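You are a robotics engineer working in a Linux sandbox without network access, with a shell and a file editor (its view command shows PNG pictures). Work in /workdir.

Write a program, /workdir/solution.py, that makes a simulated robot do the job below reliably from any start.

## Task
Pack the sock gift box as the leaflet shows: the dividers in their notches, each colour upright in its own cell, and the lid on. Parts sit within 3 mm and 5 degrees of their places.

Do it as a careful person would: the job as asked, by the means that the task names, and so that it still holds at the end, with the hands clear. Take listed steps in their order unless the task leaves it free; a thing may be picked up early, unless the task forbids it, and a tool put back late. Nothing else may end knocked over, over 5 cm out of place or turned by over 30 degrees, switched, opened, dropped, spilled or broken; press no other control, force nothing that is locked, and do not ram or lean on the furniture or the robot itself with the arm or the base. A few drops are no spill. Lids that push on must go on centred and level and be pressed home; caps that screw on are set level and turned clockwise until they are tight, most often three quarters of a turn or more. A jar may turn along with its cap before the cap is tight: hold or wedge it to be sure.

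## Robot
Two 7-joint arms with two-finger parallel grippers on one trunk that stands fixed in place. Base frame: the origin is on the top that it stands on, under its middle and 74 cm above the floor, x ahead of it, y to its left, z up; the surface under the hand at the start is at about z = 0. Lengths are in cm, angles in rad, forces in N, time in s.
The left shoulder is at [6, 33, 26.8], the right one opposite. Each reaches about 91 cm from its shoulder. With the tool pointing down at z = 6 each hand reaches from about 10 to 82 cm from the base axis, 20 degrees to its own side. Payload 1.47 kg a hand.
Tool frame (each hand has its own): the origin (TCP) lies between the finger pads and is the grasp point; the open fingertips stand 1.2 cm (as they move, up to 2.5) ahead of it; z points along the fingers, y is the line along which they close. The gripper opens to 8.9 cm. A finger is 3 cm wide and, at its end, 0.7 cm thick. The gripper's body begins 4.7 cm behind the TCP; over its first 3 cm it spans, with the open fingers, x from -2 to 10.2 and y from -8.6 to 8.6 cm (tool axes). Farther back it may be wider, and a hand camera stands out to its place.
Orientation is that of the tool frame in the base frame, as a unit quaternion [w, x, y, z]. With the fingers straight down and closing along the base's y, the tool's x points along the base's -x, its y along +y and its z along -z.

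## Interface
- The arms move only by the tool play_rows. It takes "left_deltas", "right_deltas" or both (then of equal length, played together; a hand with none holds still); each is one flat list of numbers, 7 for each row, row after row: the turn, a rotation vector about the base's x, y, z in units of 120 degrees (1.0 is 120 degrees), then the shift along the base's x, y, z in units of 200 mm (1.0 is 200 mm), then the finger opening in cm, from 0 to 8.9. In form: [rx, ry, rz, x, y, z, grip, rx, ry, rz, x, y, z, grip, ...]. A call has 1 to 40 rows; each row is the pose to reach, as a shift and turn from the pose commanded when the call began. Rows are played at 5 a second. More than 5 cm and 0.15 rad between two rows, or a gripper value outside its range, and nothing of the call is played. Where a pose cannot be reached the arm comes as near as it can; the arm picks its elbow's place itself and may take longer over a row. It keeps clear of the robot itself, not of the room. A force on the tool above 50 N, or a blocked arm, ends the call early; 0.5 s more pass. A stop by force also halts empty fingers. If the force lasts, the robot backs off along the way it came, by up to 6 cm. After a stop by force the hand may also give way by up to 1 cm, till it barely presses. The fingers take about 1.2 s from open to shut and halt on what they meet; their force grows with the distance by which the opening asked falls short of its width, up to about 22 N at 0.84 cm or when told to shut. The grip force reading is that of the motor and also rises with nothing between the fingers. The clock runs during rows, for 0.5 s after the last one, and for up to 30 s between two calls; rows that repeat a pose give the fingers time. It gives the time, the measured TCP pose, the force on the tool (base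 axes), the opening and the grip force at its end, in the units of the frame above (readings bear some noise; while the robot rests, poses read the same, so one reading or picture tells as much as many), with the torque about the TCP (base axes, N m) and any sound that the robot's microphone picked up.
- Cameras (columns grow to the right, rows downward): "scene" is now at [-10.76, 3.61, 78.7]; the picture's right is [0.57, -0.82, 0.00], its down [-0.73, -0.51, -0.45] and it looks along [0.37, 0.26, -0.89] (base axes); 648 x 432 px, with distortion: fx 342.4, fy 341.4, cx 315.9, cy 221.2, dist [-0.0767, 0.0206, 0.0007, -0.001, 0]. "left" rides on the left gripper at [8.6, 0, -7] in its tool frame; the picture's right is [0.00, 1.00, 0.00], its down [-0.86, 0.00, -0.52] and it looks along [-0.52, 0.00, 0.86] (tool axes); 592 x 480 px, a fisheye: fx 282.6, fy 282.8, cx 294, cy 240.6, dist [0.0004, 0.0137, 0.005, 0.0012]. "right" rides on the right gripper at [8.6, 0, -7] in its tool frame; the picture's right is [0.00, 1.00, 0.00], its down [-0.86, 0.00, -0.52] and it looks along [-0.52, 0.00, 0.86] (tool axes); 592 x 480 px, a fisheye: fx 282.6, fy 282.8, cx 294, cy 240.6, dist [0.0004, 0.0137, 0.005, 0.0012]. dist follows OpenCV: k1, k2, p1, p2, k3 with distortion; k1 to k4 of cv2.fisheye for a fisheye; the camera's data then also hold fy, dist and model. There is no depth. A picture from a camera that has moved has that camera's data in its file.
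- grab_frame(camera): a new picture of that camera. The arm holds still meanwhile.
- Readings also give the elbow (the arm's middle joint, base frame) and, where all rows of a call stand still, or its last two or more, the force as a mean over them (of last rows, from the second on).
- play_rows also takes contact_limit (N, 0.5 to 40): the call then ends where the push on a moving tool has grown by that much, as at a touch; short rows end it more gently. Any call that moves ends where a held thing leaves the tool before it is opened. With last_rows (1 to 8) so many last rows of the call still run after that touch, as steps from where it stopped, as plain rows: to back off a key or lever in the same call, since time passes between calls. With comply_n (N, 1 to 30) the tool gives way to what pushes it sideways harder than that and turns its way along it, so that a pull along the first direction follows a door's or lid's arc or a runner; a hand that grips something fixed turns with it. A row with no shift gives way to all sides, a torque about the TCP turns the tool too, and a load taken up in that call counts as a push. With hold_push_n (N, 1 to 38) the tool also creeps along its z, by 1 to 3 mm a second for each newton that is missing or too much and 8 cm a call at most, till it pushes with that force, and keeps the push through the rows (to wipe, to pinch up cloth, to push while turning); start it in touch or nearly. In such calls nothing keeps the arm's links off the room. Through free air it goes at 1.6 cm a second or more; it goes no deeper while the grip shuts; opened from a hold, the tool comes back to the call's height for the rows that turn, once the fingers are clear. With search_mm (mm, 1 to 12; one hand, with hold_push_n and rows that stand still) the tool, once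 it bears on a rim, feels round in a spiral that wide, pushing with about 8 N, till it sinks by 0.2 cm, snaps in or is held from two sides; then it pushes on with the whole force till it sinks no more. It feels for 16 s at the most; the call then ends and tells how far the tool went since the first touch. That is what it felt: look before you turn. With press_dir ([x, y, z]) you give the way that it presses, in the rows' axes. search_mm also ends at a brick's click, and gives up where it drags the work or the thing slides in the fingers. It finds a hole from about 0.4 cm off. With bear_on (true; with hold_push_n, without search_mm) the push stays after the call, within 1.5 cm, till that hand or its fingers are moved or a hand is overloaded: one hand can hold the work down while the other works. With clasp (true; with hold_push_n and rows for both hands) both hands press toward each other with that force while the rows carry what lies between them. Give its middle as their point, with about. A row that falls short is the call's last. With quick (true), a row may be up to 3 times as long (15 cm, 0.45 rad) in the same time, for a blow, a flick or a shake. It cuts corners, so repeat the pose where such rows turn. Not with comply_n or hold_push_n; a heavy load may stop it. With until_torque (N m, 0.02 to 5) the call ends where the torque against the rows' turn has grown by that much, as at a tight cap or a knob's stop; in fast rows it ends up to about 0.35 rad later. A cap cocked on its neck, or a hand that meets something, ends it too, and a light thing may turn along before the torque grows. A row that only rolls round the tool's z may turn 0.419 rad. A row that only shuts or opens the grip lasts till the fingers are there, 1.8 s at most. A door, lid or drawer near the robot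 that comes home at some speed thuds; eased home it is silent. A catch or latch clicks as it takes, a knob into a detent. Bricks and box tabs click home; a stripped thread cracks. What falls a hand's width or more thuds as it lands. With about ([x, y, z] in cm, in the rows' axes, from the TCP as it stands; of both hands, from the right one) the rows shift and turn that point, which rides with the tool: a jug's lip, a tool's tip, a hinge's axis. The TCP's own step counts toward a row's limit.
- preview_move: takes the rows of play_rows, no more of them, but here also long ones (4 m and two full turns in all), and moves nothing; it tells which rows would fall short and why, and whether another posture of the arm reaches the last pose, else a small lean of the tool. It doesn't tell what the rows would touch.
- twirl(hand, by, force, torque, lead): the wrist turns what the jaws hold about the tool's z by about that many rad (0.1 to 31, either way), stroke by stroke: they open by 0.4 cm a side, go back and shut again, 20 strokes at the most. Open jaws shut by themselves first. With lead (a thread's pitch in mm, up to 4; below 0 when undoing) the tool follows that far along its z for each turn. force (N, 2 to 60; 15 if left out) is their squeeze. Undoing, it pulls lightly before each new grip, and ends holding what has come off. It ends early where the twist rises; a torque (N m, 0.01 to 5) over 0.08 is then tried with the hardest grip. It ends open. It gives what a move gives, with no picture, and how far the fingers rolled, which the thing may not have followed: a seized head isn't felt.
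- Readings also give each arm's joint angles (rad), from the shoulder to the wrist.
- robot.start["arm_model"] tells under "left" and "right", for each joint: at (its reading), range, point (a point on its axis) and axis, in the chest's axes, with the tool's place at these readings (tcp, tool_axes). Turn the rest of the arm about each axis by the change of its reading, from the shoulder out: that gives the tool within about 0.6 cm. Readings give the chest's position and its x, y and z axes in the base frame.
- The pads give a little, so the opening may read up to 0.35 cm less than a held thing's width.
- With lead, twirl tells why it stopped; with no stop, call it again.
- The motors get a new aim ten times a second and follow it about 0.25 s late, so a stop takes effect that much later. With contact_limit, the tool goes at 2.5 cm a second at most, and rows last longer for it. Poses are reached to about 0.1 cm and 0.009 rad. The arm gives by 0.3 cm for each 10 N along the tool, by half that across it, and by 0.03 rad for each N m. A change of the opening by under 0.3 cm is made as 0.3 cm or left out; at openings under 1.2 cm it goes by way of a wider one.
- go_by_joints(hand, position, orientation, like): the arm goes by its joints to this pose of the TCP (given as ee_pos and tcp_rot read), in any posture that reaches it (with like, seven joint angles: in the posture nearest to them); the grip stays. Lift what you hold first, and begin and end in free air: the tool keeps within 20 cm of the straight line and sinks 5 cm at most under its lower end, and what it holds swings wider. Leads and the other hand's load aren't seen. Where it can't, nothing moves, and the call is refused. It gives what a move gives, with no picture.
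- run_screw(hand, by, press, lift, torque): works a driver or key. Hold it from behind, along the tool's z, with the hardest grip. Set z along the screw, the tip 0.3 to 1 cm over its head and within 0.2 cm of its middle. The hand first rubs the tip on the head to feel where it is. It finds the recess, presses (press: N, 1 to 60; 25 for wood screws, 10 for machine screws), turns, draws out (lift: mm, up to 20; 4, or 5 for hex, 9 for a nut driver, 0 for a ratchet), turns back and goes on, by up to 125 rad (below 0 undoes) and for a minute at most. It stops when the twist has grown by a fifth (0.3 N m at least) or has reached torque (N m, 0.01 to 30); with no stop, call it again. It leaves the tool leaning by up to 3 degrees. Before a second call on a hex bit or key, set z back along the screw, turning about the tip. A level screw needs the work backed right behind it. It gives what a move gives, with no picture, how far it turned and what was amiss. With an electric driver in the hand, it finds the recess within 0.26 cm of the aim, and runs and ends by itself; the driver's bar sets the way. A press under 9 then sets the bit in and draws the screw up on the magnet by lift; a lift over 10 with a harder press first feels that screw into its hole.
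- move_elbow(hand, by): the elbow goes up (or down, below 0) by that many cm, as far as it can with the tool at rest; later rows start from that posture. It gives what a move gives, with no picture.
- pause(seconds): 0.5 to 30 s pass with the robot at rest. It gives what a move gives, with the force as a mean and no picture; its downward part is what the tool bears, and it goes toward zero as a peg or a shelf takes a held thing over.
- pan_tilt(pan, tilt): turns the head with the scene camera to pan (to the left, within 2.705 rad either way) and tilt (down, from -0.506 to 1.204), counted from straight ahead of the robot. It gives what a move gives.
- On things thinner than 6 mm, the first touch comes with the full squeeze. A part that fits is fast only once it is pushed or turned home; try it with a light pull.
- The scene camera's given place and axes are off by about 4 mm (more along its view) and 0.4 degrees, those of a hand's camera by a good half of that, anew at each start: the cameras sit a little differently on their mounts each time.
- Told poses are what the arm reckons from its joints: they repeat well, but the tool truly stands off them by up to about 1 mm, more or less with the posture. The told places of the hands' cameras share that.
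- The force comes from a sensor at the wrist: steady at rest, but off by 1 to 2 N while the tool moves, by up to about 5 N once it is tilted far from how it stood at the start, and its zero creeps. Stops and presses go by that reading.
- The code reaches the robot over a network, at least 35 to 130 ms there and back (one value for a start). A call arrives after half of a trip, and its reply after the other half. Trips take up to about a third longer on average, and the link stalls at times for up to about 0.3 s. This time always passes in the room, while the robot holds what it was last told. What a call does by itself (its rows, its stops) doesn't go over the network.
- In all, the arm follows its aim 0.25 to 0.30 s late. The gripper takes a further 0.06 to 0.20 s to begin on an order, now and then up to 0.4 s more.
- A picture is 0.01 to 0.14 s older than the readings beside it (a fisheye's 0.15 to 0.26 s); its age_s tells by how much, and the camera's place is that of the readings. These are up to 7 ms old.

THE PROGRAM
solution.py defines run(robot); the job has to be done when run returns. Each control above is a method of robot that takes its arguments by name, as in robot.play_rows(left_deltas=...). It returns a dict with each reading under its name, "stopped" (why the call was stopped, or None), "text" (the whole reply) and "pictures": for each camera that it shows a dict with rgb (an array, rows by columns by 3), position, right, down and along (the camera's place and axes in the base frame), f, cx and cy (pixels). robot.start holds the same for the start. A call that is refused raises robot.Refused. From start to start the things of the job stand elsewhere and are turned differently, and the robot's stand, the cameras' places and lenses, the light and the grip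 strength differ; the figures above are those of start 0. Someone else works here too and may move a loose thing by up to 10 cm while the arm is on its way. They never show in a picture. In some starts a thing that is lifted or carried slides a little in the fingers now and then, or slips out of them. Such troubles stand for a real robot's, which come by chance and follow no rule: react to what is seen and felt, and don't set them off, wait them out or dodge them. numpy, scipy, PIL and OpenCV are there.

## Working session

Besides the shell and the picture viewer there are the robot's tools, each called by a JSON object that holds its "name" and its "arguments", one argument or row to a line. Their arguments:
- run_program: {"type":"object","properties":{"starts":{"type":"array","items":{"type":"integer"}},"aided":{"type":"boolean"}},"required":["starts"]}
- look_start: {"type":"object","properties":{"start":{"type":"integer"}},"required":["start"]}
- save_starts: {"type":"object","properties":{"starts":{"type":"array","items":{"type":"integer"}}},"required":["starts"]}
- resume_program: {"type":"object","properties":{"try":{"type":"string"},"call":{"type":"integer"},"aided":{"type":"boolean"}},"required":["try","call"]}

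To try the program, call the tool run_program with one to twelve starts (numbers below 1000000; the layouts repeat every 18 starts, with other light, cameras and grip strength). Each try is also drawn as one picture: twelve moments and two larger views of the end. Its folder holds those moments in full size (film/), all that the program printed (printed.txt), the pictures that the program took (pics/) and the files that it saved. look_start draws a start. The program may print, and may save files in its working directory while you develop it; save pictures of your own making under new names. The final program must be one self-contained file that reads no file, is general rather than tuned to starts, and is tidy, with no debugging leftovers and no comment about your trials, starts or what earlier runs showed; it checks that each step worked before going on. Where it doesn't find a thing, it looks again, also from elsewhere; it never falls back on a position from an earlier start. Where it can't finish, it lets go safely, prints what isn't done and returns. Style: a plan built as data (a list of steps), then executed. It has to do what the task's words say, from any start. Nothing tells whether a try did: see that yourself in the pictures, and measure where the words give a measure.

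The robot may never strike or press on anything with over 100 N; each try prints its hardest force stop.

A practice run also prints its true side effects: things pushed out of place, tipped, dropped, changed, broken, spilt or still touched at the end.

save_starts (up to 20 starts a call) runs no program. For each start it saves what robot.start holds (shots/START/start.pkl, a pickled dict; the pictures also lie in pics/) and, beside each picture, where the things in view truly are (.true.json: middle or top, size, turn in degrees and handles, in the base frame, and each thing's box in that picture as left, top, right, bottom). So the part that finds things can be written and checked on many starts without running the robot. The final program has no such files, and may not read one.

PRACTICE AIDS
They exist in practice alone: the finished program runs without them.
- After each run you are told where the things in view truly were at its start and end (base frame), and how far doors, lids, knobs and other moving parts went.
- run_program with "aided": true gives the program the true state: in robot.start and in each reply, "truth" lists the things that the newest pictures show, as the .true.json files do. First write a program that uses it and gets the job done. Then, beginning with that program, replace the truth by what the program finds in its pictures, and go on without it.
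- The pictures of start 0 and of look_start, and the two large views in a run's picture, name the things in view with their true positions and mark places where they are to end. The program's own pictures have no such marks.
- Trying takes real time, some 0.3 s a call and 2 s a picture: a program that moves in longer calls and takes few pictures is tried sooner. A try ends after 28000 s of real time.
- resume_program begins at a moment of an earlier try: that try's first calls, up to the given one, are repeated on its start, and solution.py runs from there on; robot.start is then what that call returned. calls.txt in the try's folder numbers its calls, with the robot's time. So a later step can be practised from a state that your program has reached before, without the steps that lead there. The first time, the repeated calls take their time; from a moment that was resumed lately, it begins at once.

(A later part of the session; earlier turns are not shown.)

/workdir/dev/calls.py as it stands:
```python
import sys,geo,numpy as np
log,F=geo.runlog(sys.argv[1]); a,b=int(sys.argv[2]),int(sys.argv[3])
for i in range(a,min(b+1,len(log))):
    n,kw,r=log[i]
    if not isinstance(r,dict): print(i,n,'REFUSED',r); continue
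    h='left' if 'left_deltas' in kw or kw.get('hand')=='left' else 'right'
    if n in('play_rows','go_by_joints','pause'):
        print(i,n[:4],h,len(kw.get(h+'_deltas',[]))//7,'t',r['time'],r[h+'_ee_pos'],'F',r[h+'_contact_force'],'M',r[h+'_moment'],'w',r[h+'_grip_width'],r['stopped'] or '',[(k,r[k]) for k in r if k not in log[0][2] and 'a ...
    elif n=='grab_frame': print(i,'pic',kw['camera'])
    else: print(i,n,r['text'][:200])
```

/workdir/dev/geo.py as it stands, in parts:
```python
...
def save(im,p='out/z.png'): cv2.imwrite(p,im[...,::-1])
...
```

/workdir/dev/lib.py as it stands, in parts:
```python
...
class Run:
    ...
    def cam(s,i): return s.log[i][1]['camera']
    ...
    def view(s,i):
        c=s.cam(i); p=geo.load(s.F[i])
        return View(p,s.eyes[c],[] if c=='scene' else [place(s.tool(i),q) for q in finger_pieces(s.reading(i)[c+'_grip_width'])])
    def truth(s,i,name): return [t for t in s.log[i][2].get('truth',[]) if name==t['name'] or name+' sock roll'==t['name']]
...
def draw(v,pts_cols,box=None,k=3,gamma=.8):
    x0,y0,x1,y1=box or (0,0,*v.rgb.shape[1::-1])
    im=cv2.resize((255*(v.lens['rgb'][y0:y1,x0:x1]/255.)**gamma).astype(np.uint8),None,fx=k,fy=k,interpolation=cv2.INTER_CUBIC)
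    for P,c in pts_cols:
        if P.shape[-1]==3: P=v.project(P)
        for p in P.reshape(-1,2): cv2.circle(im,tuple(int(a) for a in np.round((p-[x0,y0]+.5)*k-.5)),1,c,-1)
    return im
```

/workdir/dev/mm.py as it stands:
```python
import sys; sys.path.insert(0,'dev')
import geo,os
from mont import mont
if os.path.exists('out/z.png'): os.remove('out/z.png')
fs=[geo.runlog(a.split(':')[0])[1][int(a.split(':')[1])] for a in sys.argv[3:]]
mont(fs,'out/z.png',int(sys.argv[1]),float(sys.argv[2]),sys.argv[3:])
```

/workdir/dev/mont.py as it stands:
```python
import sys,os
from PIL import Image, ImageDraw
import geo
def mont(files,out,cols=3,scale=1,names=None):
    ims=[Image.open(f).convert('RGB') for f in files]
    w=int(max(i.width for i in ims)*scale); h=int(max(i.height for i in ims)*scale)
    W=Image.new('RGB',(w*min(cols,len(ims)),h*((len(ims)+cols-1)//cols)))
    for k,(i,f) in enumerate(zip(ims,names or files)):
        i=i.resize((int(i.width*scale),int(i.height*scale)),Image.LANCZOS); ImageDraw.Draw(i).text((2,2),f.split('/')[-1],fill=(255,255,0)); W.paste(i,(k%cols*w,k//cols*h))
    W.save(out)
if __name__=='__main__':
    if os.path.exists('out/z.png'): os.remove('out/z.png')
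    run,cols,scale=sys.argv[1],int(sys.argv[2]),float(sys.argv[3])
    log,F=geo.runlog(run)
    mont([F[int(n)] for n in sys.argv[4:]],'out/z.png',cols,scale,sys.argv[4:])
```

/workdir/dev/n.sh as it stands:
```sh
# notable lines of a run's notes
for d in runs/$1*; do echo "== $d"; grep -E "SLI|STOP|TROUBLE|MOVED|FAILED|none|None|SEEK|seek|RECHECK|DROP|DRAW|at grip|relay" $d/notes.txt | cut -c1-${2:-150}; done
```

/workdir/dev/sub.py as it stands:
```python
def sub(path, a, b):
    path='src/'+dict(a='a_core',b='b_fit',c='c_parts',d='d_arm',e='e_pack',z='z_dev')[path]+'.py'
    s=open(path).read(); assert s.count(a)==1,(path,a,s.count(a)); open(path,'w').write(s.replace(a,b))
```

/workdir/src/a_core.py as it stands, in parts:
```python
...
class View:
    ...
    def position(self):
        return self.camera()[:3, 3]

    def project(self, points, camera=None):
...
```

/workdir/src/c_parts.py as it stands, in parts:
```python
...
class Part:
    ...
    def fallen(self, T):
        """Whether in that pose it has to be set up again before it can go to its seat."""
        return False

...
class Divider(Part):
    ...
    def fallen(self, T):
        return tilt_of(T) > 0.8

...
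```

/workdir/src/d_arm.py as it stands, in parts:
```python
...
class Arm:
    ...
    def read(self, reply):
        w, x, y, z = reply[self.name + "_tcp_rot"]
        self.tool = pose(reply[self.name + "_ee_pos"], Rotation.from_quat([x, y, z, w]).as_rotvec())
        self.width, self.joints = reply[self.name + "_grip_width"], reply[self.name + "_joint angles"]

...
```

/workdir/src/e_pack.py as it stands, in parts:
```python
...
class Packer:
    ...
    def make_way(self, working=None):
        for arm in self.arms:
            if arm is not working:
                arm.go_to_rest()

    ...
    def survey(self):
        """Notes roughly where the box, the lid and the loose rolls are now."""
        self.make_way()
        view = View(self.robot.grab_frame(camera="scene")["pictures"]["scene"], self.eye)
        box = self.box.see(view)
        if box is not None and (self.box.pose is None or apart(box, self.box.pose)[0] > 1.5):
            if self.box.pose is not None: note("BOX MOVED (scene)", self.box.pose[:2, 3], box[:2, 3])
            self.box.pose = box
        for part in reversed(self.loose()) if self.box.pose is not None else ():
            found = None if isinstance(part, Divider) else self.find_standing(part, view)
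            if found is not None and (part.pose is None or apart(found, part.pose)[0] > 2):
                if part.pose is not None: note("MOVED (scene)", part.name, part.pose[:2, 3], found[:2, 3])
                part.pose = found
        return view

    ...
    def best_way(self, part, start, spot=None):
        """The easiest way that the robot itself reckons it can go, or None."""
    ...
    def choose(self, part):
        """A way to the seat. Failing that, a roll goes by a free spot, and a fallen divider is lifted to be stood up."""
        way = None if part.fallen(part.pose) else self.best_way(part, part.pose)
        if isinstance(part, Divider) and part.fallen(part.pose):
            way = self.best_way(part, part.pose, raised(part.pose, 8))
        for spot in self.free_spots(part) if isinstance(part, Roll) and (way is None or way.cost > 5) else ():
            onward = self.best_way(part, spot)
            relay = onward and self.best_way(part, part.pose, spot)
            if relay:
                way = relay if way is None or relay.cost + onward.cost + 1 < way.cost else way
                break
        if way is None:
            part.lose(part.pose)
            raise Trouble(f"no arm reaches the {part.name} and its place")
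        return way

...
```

```bash
cd /workdir; sh dev/n.sh 020 170 | grep -v "   seek" | sed 's/truth/T/'
```

```text
== runs/020_start18
0 DROPS {11: (1, 0.140321137687958), 4: (0, 0.7590699890252972), 6: (1, 0.09979472554236446), 10: (1, 0.45653517125779314), 12: (0, 0.7773860944830235)}
99 SLIP short divider left [18.35 55.93 11.77]
99 TROUBLE the short divider slipped from the fingers
109   SEEK short divider [18.35 55.93 11.77] (([17.14, 57.77,  3.1 ]), 0) T [([13.9, 56.4, 3.1], -57.0, 0), ([17.1, 57.7, 3.1], -57.0, 0)]
149   SLID [-0.03  0.01 -0.08] -2.7 err [ 0.11  0.01 -0.02] tilt 2 vs 2.7
152   SLID [ 0.02  0.   -0.06] -2.6 err [ 0.02  0.01 -0.03] tilt 0 vs 0.1
183 TROUBLE the red is not where it was
192   SEEK red [33.  -7.5  0. ] (([39.51, -5.53,  3.1 ]), 0) T [([39.5, -5.6, 3.1], -55.0, 0)]
202   at grip None
202 TROUBLE the red is not between the fingers
212   SEEK red [39.51 -5.53  0.  ] (([39.58, -5.53,  3.1 ]), 0) T [([39.5, -5.6, 3.1], -55.0, 0)]
219 red right cost 2.3 relay
225 DROP red 0 6 [39.55, -5.62, 12.78]
226 SLIP red right [39.55 -5.62 12.78]
226 TROUBLE the red slipped from the fingers
235   SEEK red [39.55 -5.62 12.78] (([39.79, -5.6 ,  3.1 ]), 0) T [([39.7, -5.6, 3.1], -55.0, 0)]
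242 red right cost 3.2 relay
269 SLIP red left [12.99 12.13 14.44]
269 TROUBLE the red slipped from the fingers
278   SEEK red [12.99 12.13 14.44] (([13.59, 11.82,  3.1 ]), 0) T [([13.4, 11.8, 3.1], -15.0, 0)]
341 DROP yellow 1 0 [37.03, 6.71, 14.29]
342 SLIP yellow right [37.03  6.71 14.29]
342 TROUBLE the yellow slipped from the fingers
350   SEEK yellow [37.03  6.71 14.29] (([38.22,  1.03,  3.1 ]), 0) T [([38.1, 1.1, 3.1], 19.0, 0)]
395 yellow left cost 1.7 relay
512 DROP pink 1 3 [20.34, 20.28, 14.31]
513 SLIP pink right [20.34 20.28 14.31]
513 TROUBLE the pink slipped from the fingers
522   SEEK pink [20.34 20.28 14.31] (([17.56, 12.99,  3.1 ]), 0) T [([17.4, 13.0, 3.1], 163.0, 0)]
557 DROP purple 1 0 [24.62, 9.54, 14.28]
558 SLIP purple right [24.62  9.54 14.28]
558 TROUBLE the purple slipped from the fingers
566   SEEK purple [24.62  9.54 14.28] (([25.96,  2.76,  3.1 ]), 0) T [([25.8, 2.8, 3.1], -111.0, 0)]
615 purple left cost 1.6 relay
664 DROP lid 0 6 [40.7, 31.14, 14.67]
665 SLIP lid left [40.7  31.14 14.67]
665 TROUBLE the lid slipped from the fingers
673   SEEK lid [40.7  31.14 14.67] (([40.73, 30.98,  3.2 ]), 0) T [([40.7, 31.0, 3.2], -88.0, 0)]
== runs/020_start19
0 DROPS {9: (1, 0.11347267920443314), 11: (1, 0.4923935141365759), 10: (1, 0.09672358755224279), 4: (0, 0.6018792658701935), 12: (1, 0.9046688610061071)}
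59 TROUBLE no arm reaches the short divider and its place
70   SEEK short divider [23.92 58.36  1.2 ] (([23.98, 58.49,  3.1 ]), 0) T [([17.9, 61.4, 3.1], -115.0, 0), ([21.0, 60.0, 3.1], -115.0, 0), ([24.0, 58.6, 3.1], -115.0
181 red right cost 0.0 relay
188 DROP red 0 4 [32.87, -8.84, 10.97]
189 SLIP red right [32.87 -8.84 10.97]
189 TROUBLE the red slipped from the fingers
199   SEEK red [32.87 -8.84 10.97] (([32.84, -8.98,  3.1 ]), 0) T [([32.9, -9.1, 3.1], -93.0, 0)]
225 red right cost 0.0 relay
365 DROP blue 1 1 [41.92, 22.15, 14.29]
366 SLIP blue left [41.92 22.15 14.29]
366 TROUBLE the blue slipped from the fingers
375   SEEK blue [41.92 22.15 14.29] (([46.  , 13.52,  3.1 ]), 0) T [([46.2, 13.6, 3.1], 143.0, 0)]
406 DROP pink 1 0 [12.79, 9.49, 14.27]
407 SLIP pink right [12.79  9.49 14.27]
407 TROUBLE the pink slipped from the fingers
415   SEEK pink [12.79  9.49 14.27] (([10.77,  3.61,  3.1 ]), 0) T [([10.8, 3.6, 3.1], -170.0, 0)]
445 pink left cost 1.7 relay
490 DROP purple 1 3 [25.24, 17.64, 14.29]
491 SLIP purple right [25.24 17.64 14.29]
491 TROUBLE the purple slipped from the fingers
500   SEEK purple [25.24 17.64 14.29] (([28.66, 11.1 ,  3.1 ]), 0) T [([28.8, 11.1, 3.1], -92.0, 0)]
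529 TROUBLE the lid is not where it was
537   SEEK lid [43.32 34.19  0.  ] (([41.85, 24.98,  3.2 ]), 0) T [([42.0, 25.0, 3.2], -96.0, 0)]
547 DROP lid 1 6 [25.67, 31.93, 14.29]
548 SLIP lid left [25.67 31.93 14.29]
548 TROUBLE the lid slipped from the fingers
== runs/020_start20
0 DROPS {5: (0, 0.6625229218843096), 8: (0, 0.7875794696098227), 7: (1, 0.6837352450282459), 11: (0, 0.6308595255229358), 12: (1, 0.32132678679242443)}
44   SLID [0.06 0.08 0.59] 3.7 err [-0.02  0.04 -0.01] tilt 3 vs 3.6
47   SLID [0.05 0.11 0.6 ] 3.6 err [ 0.05  0.1  -0.04] tilt 0 vs 0.2
54   DRAW [1.5 0.5]
74   SLID [0.09 0.01 0.15] -3.9 err [0.03 0.07 0.07] tilt 4 vs 4.1
77   SLID [ 0.12 -0.01  0.15] -4.0 err [ 0.06  0.09 -0.  ] tilt 0 vs 0.4
182 DROP orange 0 5 [25.55, -12.91, 13.41]
183 SLIP orange right [ 25.55 -12.91  13.41]
183 TROUBLE the orange slipped from the fingers
192   SEEK orange [ 25.55 -12.91  13.41] (([ 25.98, -13.02,   3.1 ]), 0) T [([25.8, -13.1, 3.1], -78.0, 0)]
244 DROP green 1 5 [30.31, 19.01, 14.29]
245 SLIP green left [30.31 19.01 14.29]
245 TROUBLE the green slipped from the fingers
253   check None
264   SEEK green [30.31 19.01 14.29] (([23.27, 10.56,  1.87]), 81) T [([23.4, 10.5, 2.4], -178.0, 90)]
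292 TROUBLE no arm reaches the green and its place
308   SEEK green [23.33  7.5   1.39] (([23.51, 10.78,  1.9 ]), 82) T [([23.4, 10.5, 2.4], -178.0, 90)]
336 TROUBLE no arm reaches the green and its place
351   SEEK green [23.38 13.84  1.45] (([23.58, 10.67,  1.98]), 80) T [([23.4, 10.5, 2.4], -178.0, 90)]
379 TROUBLE no arm reaches the green and its place
395   SEEK green [23.72  7.62  1.46] (([23.5 , 10.77,  1.97]), 82) T [([23.4, 10.5, 2.4], -178.0, 90)]
423 TROUBLE no arm reaches the green and its place
438   SEEK green [23.31 13.83  1.53] (([23.55, 10.63,  1.95]), 81) T [([23.4, 10.5, 2.4], -178.0, 90)]
466 TROUBLE no arm reaches the green and its place
466 FAILED pack ['green']
== runs/020_start21
0 DROPS {5: (1, 0.35105689940007395), 6: (1, 0.24540779866733325), 9: (1, 0.1864233676198222), 8: (1, 0.23802055201643602), 12: (1, 0.914282702932655)}
185 DROP orange 1 3 [16.42, 5.63, 14.31]
186 SLIP orange right [16.42  5.63 14.31]
186 TROUBLE the orange slipped from the fingers
194   SEEK orange [16.42  5.63 14.31] (([13.49, -2.11,  3.1 ]), 0) T [([13.5, -2.0, 3.1], -50.0, 0)]
396 orange right cost 4.3 relay
405 TROUBLE the right arm was stopped on its way
456 DROP yellow 1 2 [36.72, -1.35, 14.25]
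457 SLIP yellow right [36.72 -1.35 14.25]
457 TROUBLE the yellow slipped from the fingers
468   SEEK yellow [36.72 -1.35 14.25] (([38.85, -8.33,  3.1 ]), 0) T [([38.9, -8.2, 3.1], 24.0, 0)]
519 DROP white 1 2 [28.53, 9.68, 14.18]
520 SLIP white right [28.53  9.68 14.18]
520 TROUBLE the white slipped from the fingers
538   SEEK white [28.53  9.68 14.18] (([32.49, -1.47,  2.24]), 86) T [([32.5, -1.3, 2.4], 31.0, 90)]
544 white right cost 6.7 relay
548 TROUBLE the fingers met something on the way to the white
564   SEEK white [34.09 -4.12  2.02] (([32.51, -1.37,  2.24]), 78) T [([32.5, -1.3, 2.4], 31.0, 90)]
606 TROUBLE no arm reaches the white and its place
624   SEEK white [30.96  1.24  1.6 ] (([32.38, -1.24,  2.48]), 84) T [([32.5, -1.3, 2.4], 31.0, 90)]
630 white right cost 8.8 relay
634 TROUBLE the fingers met something on the way to the white
651   SEEK white [34.01 -3.86  2.17] (([32.49, -1.38,  2.28]), 78) T [([32.5, -1.3, 2.4], 31.0, 90)]
693 TROUBLE no arm reaches the white and its place
711   SEEK white [30.93  1.22  1.66] (([32.44, -1.35,  2.33]), 85) T [([32.5, -1.3, 2.4], 31.0, 90)]
717 white right cost 12.3 relay
721 TROUBLE the fingers met something on the way to the white
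721 FAILED pack ['white']
== runs/020_start22
0 DROPS {5: (1, 0.7130875640991446), 6: (1, 0.7289133844147158), 9: (1, 0.9081061184261411), 11: (1, 0.17969648483932743), 12: (0, 0.6637465424784628)}
170 DROP orange 1 9 [28.34, 19.14, 14.29]
171 SLIP orange right [28.34 19.14 14.29]
171 TROUBLE the orange slipped from the fingers
178   check None
189   SEEK orange [28.34 19.14 14.29] (([27.98, 10.34,  2.8 ]), 19) T [([28.3, 10.7, 3.5], -46.0, 0)]
194 orange right cost 3.0 relay
201 TROUBLE the grip on the orange was 5.38 cm wide
218   SEEK orange [27.05 10.8  -0.13] (([28.1 , 10.82,  3.26]), 25) T [([28.3, 10.4, 3.5], -48.0, 0)]
222 orange right cost 2.8 relay
269 DROP yellow 1 7 [28.08, 16.33, 14.31]
270 SLIP yellow right [28.08 16.33 14.31]
270 TROUBLE the yellow slipped from the fingers
278   check None
281   SEEK yellow [28.08 16.33 14.31] (([35.82, 13.43,  3.1 ]), 0) T [([35.8, 13.4, 3.1], -33.0, 0)]
356 DROP blue 1 8 [22.16, 22.08, 13.84]
357 SLIP blue left [22.16 22.08 13.84]
357 TROUBLE the blue slipped from the fingers
371 TROUBLE the blue is not where it was
384 TROUBLE the blue is not where it was
397 TROUBLE the blue is not where it was
410 TROUBLE the blue is not where it was
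423 TROUBLE the blue is not where it was
423 FAILED pack ['blue']
== runs/020_start23
0 DROPS {11: (1, 0.7427074067526163), 9: (0, 0.7392373946591786), 7: (1, 0.46235411471261284), 8: (1, 0.45148565578054134), 12: (1, 0.39810852390404966)}
59 TROUBLE no arm reaches the short divider and its place
70   SEEK short divider [34.87 61.2   1.2 ] (([34.86, 61.28,  3.1 ]), 0) T [([28.1, 60.9, 3.1], -87.0, 0), ([31.5, 61.0, 3.1], -87.0, 0), ([34.9, 61.2, 3.1], -87.0, 0
141   SLID [ 0.22  0.07 -0.22] -3.5 err [-0.12  0.06  0.03] tilt 3 vs 3.5
144   SLID [ 0.04  0.08 -0.23] -3.4 err [0.07 0.08 0.07] tilt 0 vs 0.3
173 red right cost 0.0 relay
193 TROUBLE the red is not where it was
202   SEEK red [28.  3.  0.] (([31.85, -2.96,  3.1 ]), 0) T [([32.2, -3.1, 3.1], -89.0, 0)]
263 red left cost 2.2 relay
361 DROP green 1 4 [22.72, 18.31, 14.32]
362 SLIP green left [22.72 18.31 14.32]
362 TROUBLE the green slipped from the fingers
371   SEEK green [22.72 18.31 14.32] (([20.02, 14.49,  3.1 ]), 0) T [([20.0, 14.5, 3.1], 60.0, 0)]
403 DROP white 1 5 [28.4, 32.63, 14.31]
404 SLIP white left [28.4  32.63 14.31]
404 TROUBLE the white slipped from the fingers
422   SEEK white [28.4  32.63 14.31] (([34.78, 23.9 ,  5.09]), 46) T [([34.9, 23.9, 5.2], 115.0, 50)]
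525 TROUBLE no arm reaches the white and its place
540   SEEK white [32.55 23.81  2.94] (([34.76, 23.94,  5.09]), 46) T [([34.9, 23.9, 5.2], 115.0, 50)]
643 TROUBLE no arm reaches the white and its place
658   SEEK white [32.53 23.96  2.94] (([34.76, 23.92,  5.08]), 45) T [([34.9, 23.9, 5.2], 115.0, 50)]
761 TROUBLE no arm reaches the white and its place
776   SEEK white [32.58 23.96  2.87] (([34.76, 23.92,  5.07]), 45) T [([34.9, 23.9, 5.2], 115.0, 50)]
879 TROUBLE no arm reaches the white and its place
894   SEEK white [32.56 23.93  2.88] (([34.77, 23.94,  5.08]), 46) T [([34.9, 23.9, 5.2], 115.0, 50)]
997 TROUBLE no arm reaches the white and its place
997 FAILED pack ['white']
```

```bash
cd /workdir && sed -n 1,14p runs/020_start19/notes.txt | cut -c1-200; python dev/calls.py 20_19 55 62 | cut -c1-220; echo; python dev/calls.py 20_21 194 215 | cut -c1-230;  python dev/calls.py 20_21 392 408 | cut -c1-260
```

```text
0 DROPS {9: (1, 0.11347267920443314), 11: (1, 0.4923935141365759), 10: (1, 0.09672358755224279), 4: (0, 0.6018792658701935), 12: (1, 0.9046688610061071)}
14 calibrated right [-2.96  3.82  0.    3.54  1.83  0.5  -0.02  0.04  0.01] [(260, 260), (303, 306), (233, 233), (312, 312)]
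25 calibrated left [ 1.08 -1.08 -0.02 -0.12 -1.5  -1.76 -0.03  0.02  0.01] [(312, 312), (294, 294), (291, 291), (289, 289)]
31 long divider left cost 0.1 
43     support 0.84
43   in hand [-0.05  0.04 -0.02] 0.0 err [-0.06 -0.08 -0.03] tilt 0 vs 0.1
55     support 1.00
55   check (([-0.  ,  0.03,  0.03]), 'err [-0.18 -0.63  0.03] tilt 0 vs 0.0')
59 TROUBLE no arm reaches the short divider and its place
70   SEEK short divider [23.92 58.36  1.2 ] (([23.98, 58.49,  3.1 ]), 0) truth [([17.9, 61.4, 3.1], -115.0, 0), ([21.0, 60.0, 3.1], -115.0, 0), ([24.0, 58.6, 3.1], -115.0, 0)]
72 short divider left cost 0.0 
84     support 0.78
84   in hand [-0.01 -0.02 -0.01] 0.5 err [-0.18 -0.1   0.05] tilt 0 vs 0.4
87     support 0.76
55 pic right
56 preview_move every row is in reach
57 preview_move left hand would fall short: row 8 (row 8: the arm would meet the other arm; short by 6.4 cm and 0.0 rad; another posture of the arm reaches the last pose)
58 preview_move every row is in reach
59 preview_move left hand would fall short: row 9, 10, 11 (row 9: joint 5, 7 at its end (1 is at the shoulder); short by 1.5 cm and 1.1 rad; another posture of the arm reaches the last pose)
60 paus right 0 t 126.2 [33.61, 9.92, 15.98] F [0.1, -0.4, 0.0] M [0.06, 0.01, -0.01] w 0.0  
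61 play left 3 t 127.4 [26.72, 29.75, 11.56] F [-0.2, 0.0, -0.1] M [0.0, -0.04, 0.0] w 2.05  
62 play left 7 t 129.4 [26.72, 29.71, 19.02] F [0.0, -0.1, -0.1] M [0.01, -0.01, 0.01] w 2.05  

194 pic left
195 preview_move left hand would fall short: row 3, 4, 5 (row 3: joint 1 at its end (1 is at the shoulder); short by 2.5 cm and 0.698 rad; another posture of the arm reaches the last pose)
196 preview_move left hand would fall short: row 3, 4, 5, 6 (row 3: joint 1 at its end (1 is at the shoulder); short by 0.9 cm and 0.314 rad; another posture of the arm reaches the last pose)
197 preview_move right hand would fall short: row 4, 5 (row 4: the arm would meet the other arm; short by 13.1 cm and 0.593 rad; no clear posture reaches the last pose from here; it does with the tool turned by [0.227
198 preview_move right hand would fall short: row 4, 5 (row 4: the arm would meet the other arm; short by 13.1 cm and 0.209 rad; no clear posture reaches the last pose from here; it does with the tool turned by [0.227
199 preview_move left hand would fall short: row 4, 5, 6, 7 (row 4: joint 1 at its end (1 is at the shoulder); short by 1.8 cm and 0.75 rad; another posture of the arm reaches the last pose)
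200 preview_move right hand would fall short: row 4, 5 (row 4: the arm would meet the other arm; short by 13.5 cm and 0.122 rad; no clear posture reaches the last pose from here; it does with the tool turned by [0.192
201 preview_move right hand would fall short: row 4, 5 (row 4: the arm would meet the other arm; short by 13.2 cm and 0.07 rad; no clear posture reaches the last pose from here; it does with the tool turned by [0.262,
202 preview_move left hand would fall short: row 2, 3, 4 (row 2: joint 1 at its end (1 is at the shoulder); short by 0.8 cm and 0.07 rad; another posture of the arm reaches the last pose)
203 preview_move left hand would fall short: row 4, 5, 6, 7 (row 4: joint 1 at its end (1 is at the shoulder); short by 1.8 cm and 0.838 rad; another posture of the arm reaches the last pose)
204 preview_move left hand would fall short: row 2, 3 (row 2: joint 1 at its end (1 is at the shoulder); short by 5.6 cm and 0.314 rad; another posture of the arm reaches the last pose)
205 preview_move right hand would fall short: row 5, 6, 7 (row 5: the arm would meet the other arm; short by 3.0 cm and 1.588 rad; no clear posture reaches the last pose from here; it does with the tool turned by [0.2
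206 preview_move left hand would fall short: row 3, 4, 5 (row 3: joint 1 at its end (1 is at the shoulder); short by 2.3 cm and 0.436 rad; another posture of the arm reaches the last pose)
207 preview_move right hand would fall short: row 4, 5 (row 4: the arm would meet the other arm; short by 13.1 cm and 0.401 rad; no clear posture reaches the last pose from here; it does with the tool turned by [0.227
208 preview_move left hand would fall short: row 2, 3 (row 2: joint 1 at its end (1 is at the shoulder); short by 6.0 cm and 0.244 rad; another posture of the arm reaches the last pose)
209 preview_move right hand would fall short: row 5, 6 (row 5: the arm would meet the other arm; short by 10.3 cm and 4.381 rad; no clear posture reaches the last pose from here; it does with the tool turned by [-0.12
210 preview_move right hand would fall short: row 4, 5 (row 4: the arm would meet the other arm; short by 13.8 cm and 0.279 rad; no clear posture reaches the last pose from here; it does with the tool turned by [0.07,
211 preview_move left hand would fall short: row 2, 3, 4 (row 2: joint 1 at its end (1 is at the shoulder); short by 1.0 cm and 0.105 rad; another posture of the arm reaches the last pose)
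212 preview_move right hand would fall short: row 5, 6, 7 (row 5: the arm would meet the other arm; short by 2.9 cm and 1.501 rad; no clear posture reaches the last pose from here; it does with the tool turned by [0.1
213 preview_move left hand would fall short: row 2, 3 (row 2: joint 1 at its end (1 is at the shoulder); short by 10.3 cm and 0.192 rad; another posture of the arm reaches the last pose)
214 preview_move left hand would fall short: row 3, 4, 5, 6 (row 3: joint 1 at its end (1 is at the shoulder); short by 3.3 cm and 0.698 rad; another posture of the arm reaches the last pose)
215 preview_move right hand would fall short: row 4, 5 (row 4: the arm would meet the other arm; short by 7.0 cm and 0.332 rad; another posture of the arm reaches the last pose)
392 preview_move left hand would fall short: row 5, 6, 7, 8, 9, 10, 11 (row 5: the arm would meet the robot's body; short by 0.9 cm and 0.419 rad; another posture of the arm reaches the last pose)
393 preview_move every row is in reach
394 preview_move right hand would fall short: row 8 (row 8: the arm would meet the other arm; short by 5.9 cm and 3.194 rad; another posture of the arm reaches the last pose)
395 preview_move every row is in reach
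396 preview_move every row is in reach
397 play right 23 t 385.9 [26.58, -9.3, 19.96] F [-0.1, -0.9, -0.1] M [0.15, -0.01, -0.04] w 7.23  
398 play right 11 t 388.7 [15.42, -3.24, 17.0] F [-0.4, -1.1, -0.2] M [0.13, -0.01, -0.14] w 7.23  
399 play right 16 t 392.5 [15.45, -3.25, 10.26] F [-0.5, -1.1, -0.1] M [0.14, -0.03, -0.14] w 7.23  
400 pic right
401 play right 10 t 395.3 [15.44, -3.17, 6.73] F [-0.5, -1.0, -0.1] M [0.11, -0.04, -0.12] w 7.23  
402 play right 8 t 397.5 [13.88, -2.21, 4.96] F [-0.8, -1.1, -0.2] M [0.13, -0.06, -0.15] w 7.23  
403 play right 3 t 399.2 [13.9, -2.24, 4.97] F [-0.7, -1.3, 0.0] M [0.13, -0.02, -0.14] w 4.81  
404 play right 11 t 402.0 [13.89, -2.31, 12.81] F [-0.8, -1.0, -0.9] M [0.14, -0.04, -0.17] w 4.81  
405 play right 8 t 404.6 [12.54, 3.68, 12.21] F [-0.4, -1.4, -0.7] M [0.15, 0.0, -0.16] w 4.81 stopped in row 6 (left hand): the force on the tool passed its limit at 57 N (the readings are from after the stop) (hand on the other arm); the commanded pose is no
406 paus right 0 t 406.6 [12.54, 3.61, 12.23] F [-0.7, -1.2, -0.7] M [0.13, -0.04, -0.17] w 4.81  [('stops so far', '1, the hardest at 57 N')]
407 play left 3 t 407.8 [16.34, 7.02, 20.48] F [-0.2, 0.4, 0.4] M [-0.05, -0.03, 0.0] w 0.0  [('stops so far', '1, the hardest at 57 N')]
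408 play right 3 t 409.0 [12.54, 3.61, 12.23] F [-0.8, -1.1, -0.8] M [0.13, -0.04, -0.17] w 4.81  [('stops so far', '1, the hardest at 57 N')]
```

```bash
cd /workdir && cat > /tmp/p.py <<'E'
exec(open('dev/sub.py').read())
sub('e','''        way = None if part.fallen(part.pose) else self.best_way(part, part.pose)
''','''        self.make_way()
        way = None if part.fallen(part.pose) else self.best_way(part, part.pose)
''')
E
python /tmp/p.py; awk '$1>=190 && $1<=222' runs/020_start18/notes.txt | cut -c1-160; python dev/calls.py 20_18 196 203 | cut -c1-150;  python dev/calls.py 20_18 266 270 | cut -c1-250; python dev/calls.py 20_18 97 100 | cut -c1-250; python dev/mm.py 3 0.8 20_18:199 20_18:202 20_20:264 20_21:538 20_22:371 20_23:422
```

```text
192     spiral 0.56 red [ 0.85 -0.23 -0.48]
192   SEEK red [33.  -7.5  0. ] (([39.51, -5.53,  3.1 ]), 0) truth [([39.5, -5.6, 3.1], -55.0, 0)]
196 red right cost 4.6 
199     spiral 0.83 red [ 0.75 -0.22 -0.66]
202     spiral 0.81 pink [ 0.48 -0.18 -1.01]
202   at grip None
202 TROUBLE the red is not between the fingers
212     spiral 0.56 red [ 0.9  -0.24 -0.45]
212   SEEK red [39.51 -5.53  0.  ] (([39.58, -5.53,  3.1 ]), 0) truth [([39.5, -5.6, 3.1], -55.0, 0)]
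215 red right cost 5.3 
217 red left cost 1.1 
219 red right cost 2.3 relay
222     spiral 0.87 red [ 0.87 -0.23 -0.74]
196 preview_move every row is in reach
197 play right 10 t 357.1 [38.98, -5.19, 16.96] F [-0.2, -0.4, 0.2] M [0.05, -0.02, 0.01] w 7.15  
198 play right 12 t 360.1 [38.91, -5.22, 12.39] F [-0.1, -0.2, 0.2] M [0.02, 0.0, 0.01] w 7.15  
199 pic right
200 play right 10 t 363.0 [39.0, -5.26, 8.95] F [0.0, -0.3, 0.3] M [0.02, 0.03, 0.01] w 7.15  
201 play right 8 t 365.2 [39.51, -5.6, 6.49] F [-0.1, -0.2, 0.1] M [0.02, 0.01, 0.01] w 7.15  
202 pic right
203 paus right 0 t 367.6 [39.5, -5.6, 6.5] F [-0.1, -0.3, 0.1] M [0.03, 0.0, 0.0] w 7.15  
266 play left 8 t 493.0 [13.02, 12.13, 6.58] F [-0.1, 0.5, -0.3] M [-0.07, -0.03, 0.0] w 7.23  
267 pic left
268 play left 3 t 495.2 [13.02, 12.11, 6.59] F [-0.2, 0.7, 0.0] M [-0.07, -0.02, 0.0] w 4.73  
269 play left 11 t 497.7 [12.99, 12.13, 14.44] F [0.2, 0.4, -0.6] M [-0.06, 0.01, 0.0] w 2.91 stopped in row 11 (left hand): the held thing left the tool; the commanded pose is now the measured one [('stopped in row 11 (left hand)', 'the held thing l
270 paus right 0 t 499.8 [36.94, -41.29, 28.03] F [0.0, -0.5, 0.1] M [0.06, 0.0, -0.01] w 6.24  
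97 pic left
98 play left 3 t 187.5 [18.35, 55.94, 5.43] F [-0.2, 0.6, -0.1] M [-0.08, -0.04, 0.01] w 0.29  
99 play left 11 t 189.5 [18.35, 55.93, 11.77] F [-0.1, 0.5, -0.1] M [-0.06, -0.02, 0.0] w 0.0 stopped in row 8 (left hand): the held thing left the tool; the commanded pose is now the measured one [('stopped in row 8 (left hand)', 'the held thing lef
100 paus right 0 t 191.6 [32.17, 7.98, 16.0] F [-0.1, -0.4, 0.0] M [0.04, -0.02, 0.01] w 0.0  
```

View /workdir/out/z.png

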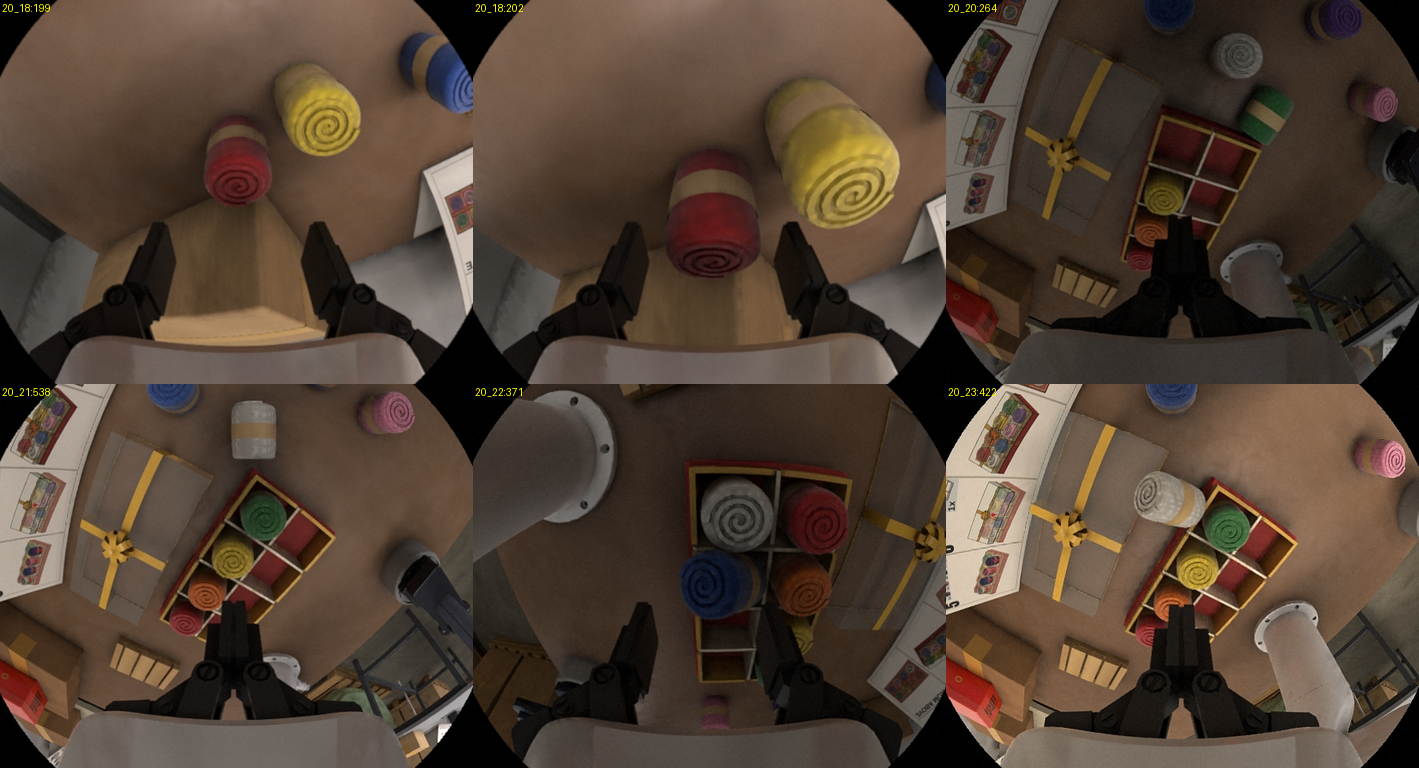

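```bash
cd /workdir && cat > /tmp/t.py <<'E'
exec(open('dev/lib.py').read())
ims=[]
for n,name,a,b in (('20_21','white',522,570),('20_20','green',250,310)):
    R=Run(n); row=[]
    for i in sorted(R.F):
        if a<=i<=b and R.cam(i)!='scene':
            t=R.truth(i,name)
            if not t: continue
            v=R.view(i); p=v.project(np.array(t[0]['centre'])).round().astype(int)
            if min(p)<50 or p[0]>540 or p[1]>430: continue
            row.append(draw(v,[],(p[0]-50,p[1]-50,p[0]+50,p[1]+50),2,.6)); print(n,i,t[0]['centre'],t[0]['yaw'],t[0]['tilt'],v.position())
    row=(row+[row[0]*0]*6)[:6]; ims.append(np.hstack(row))
print(t)
geo.save(np.vstack(ims))
E
python /tmp/t.py
```

```text
20_21 529 [32.5, -1.3, 2.4] 31.0 90 [20.061  9.703 28.092]
20_21 532 [32.5, -1.3, 2.4] 31.0 90 [32.968 16.845 28.111]
20_21 538 [32.5, -1.3, 2.4] 31.0 90 [32.864  2.052 28.373]
20_21 558 [32.5, -1.3, 2.4] 31.0 90 [25.358 -4.157 28.382]
20_21 561 [32.5, -1.3, 2.4] 31.0 90 [38.549  3.427 28.312]
20_21 564 [32.5, -1.3, 2.4] 31.0 90 [ 38.536 -11.689  28.272]
20_20 253 [23.4, 10.5, 2.4] -178.0 90 [25.668 26.376 22.919]
20_20 256 [23.4, 10.5, 2.4] -178.0 90 [21.842 19.301 27.858]
20_20 259 [23.4, 10.5, 2.4] -178.0 90 [34.914 26.297 27.877]
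20_20 264 [23.4, 10.5, 2.4] -178.0 90 [34.81  11.53  28.152]
20_20 299 [23.4, 10.5, 2.4] -178.0 90 [14.852  7.882 27.899]
20_20 302 [23.4, 10.5, 2.4] -178.0 90 [27.924 14.717 27.897]
20_20 308 [23.4, 10.5, 2.4] -178.0 90 [27.779 -0.01  28.262]
[{'name': 'green sock roll', 'centre': [23.4, 10.5, 2.4], 'size': [4.8, 4.8, 6.2], 'yaw': -178.0, 'tilt': 90, 'foot_top_z': [-0.9, 5.7]}]
```

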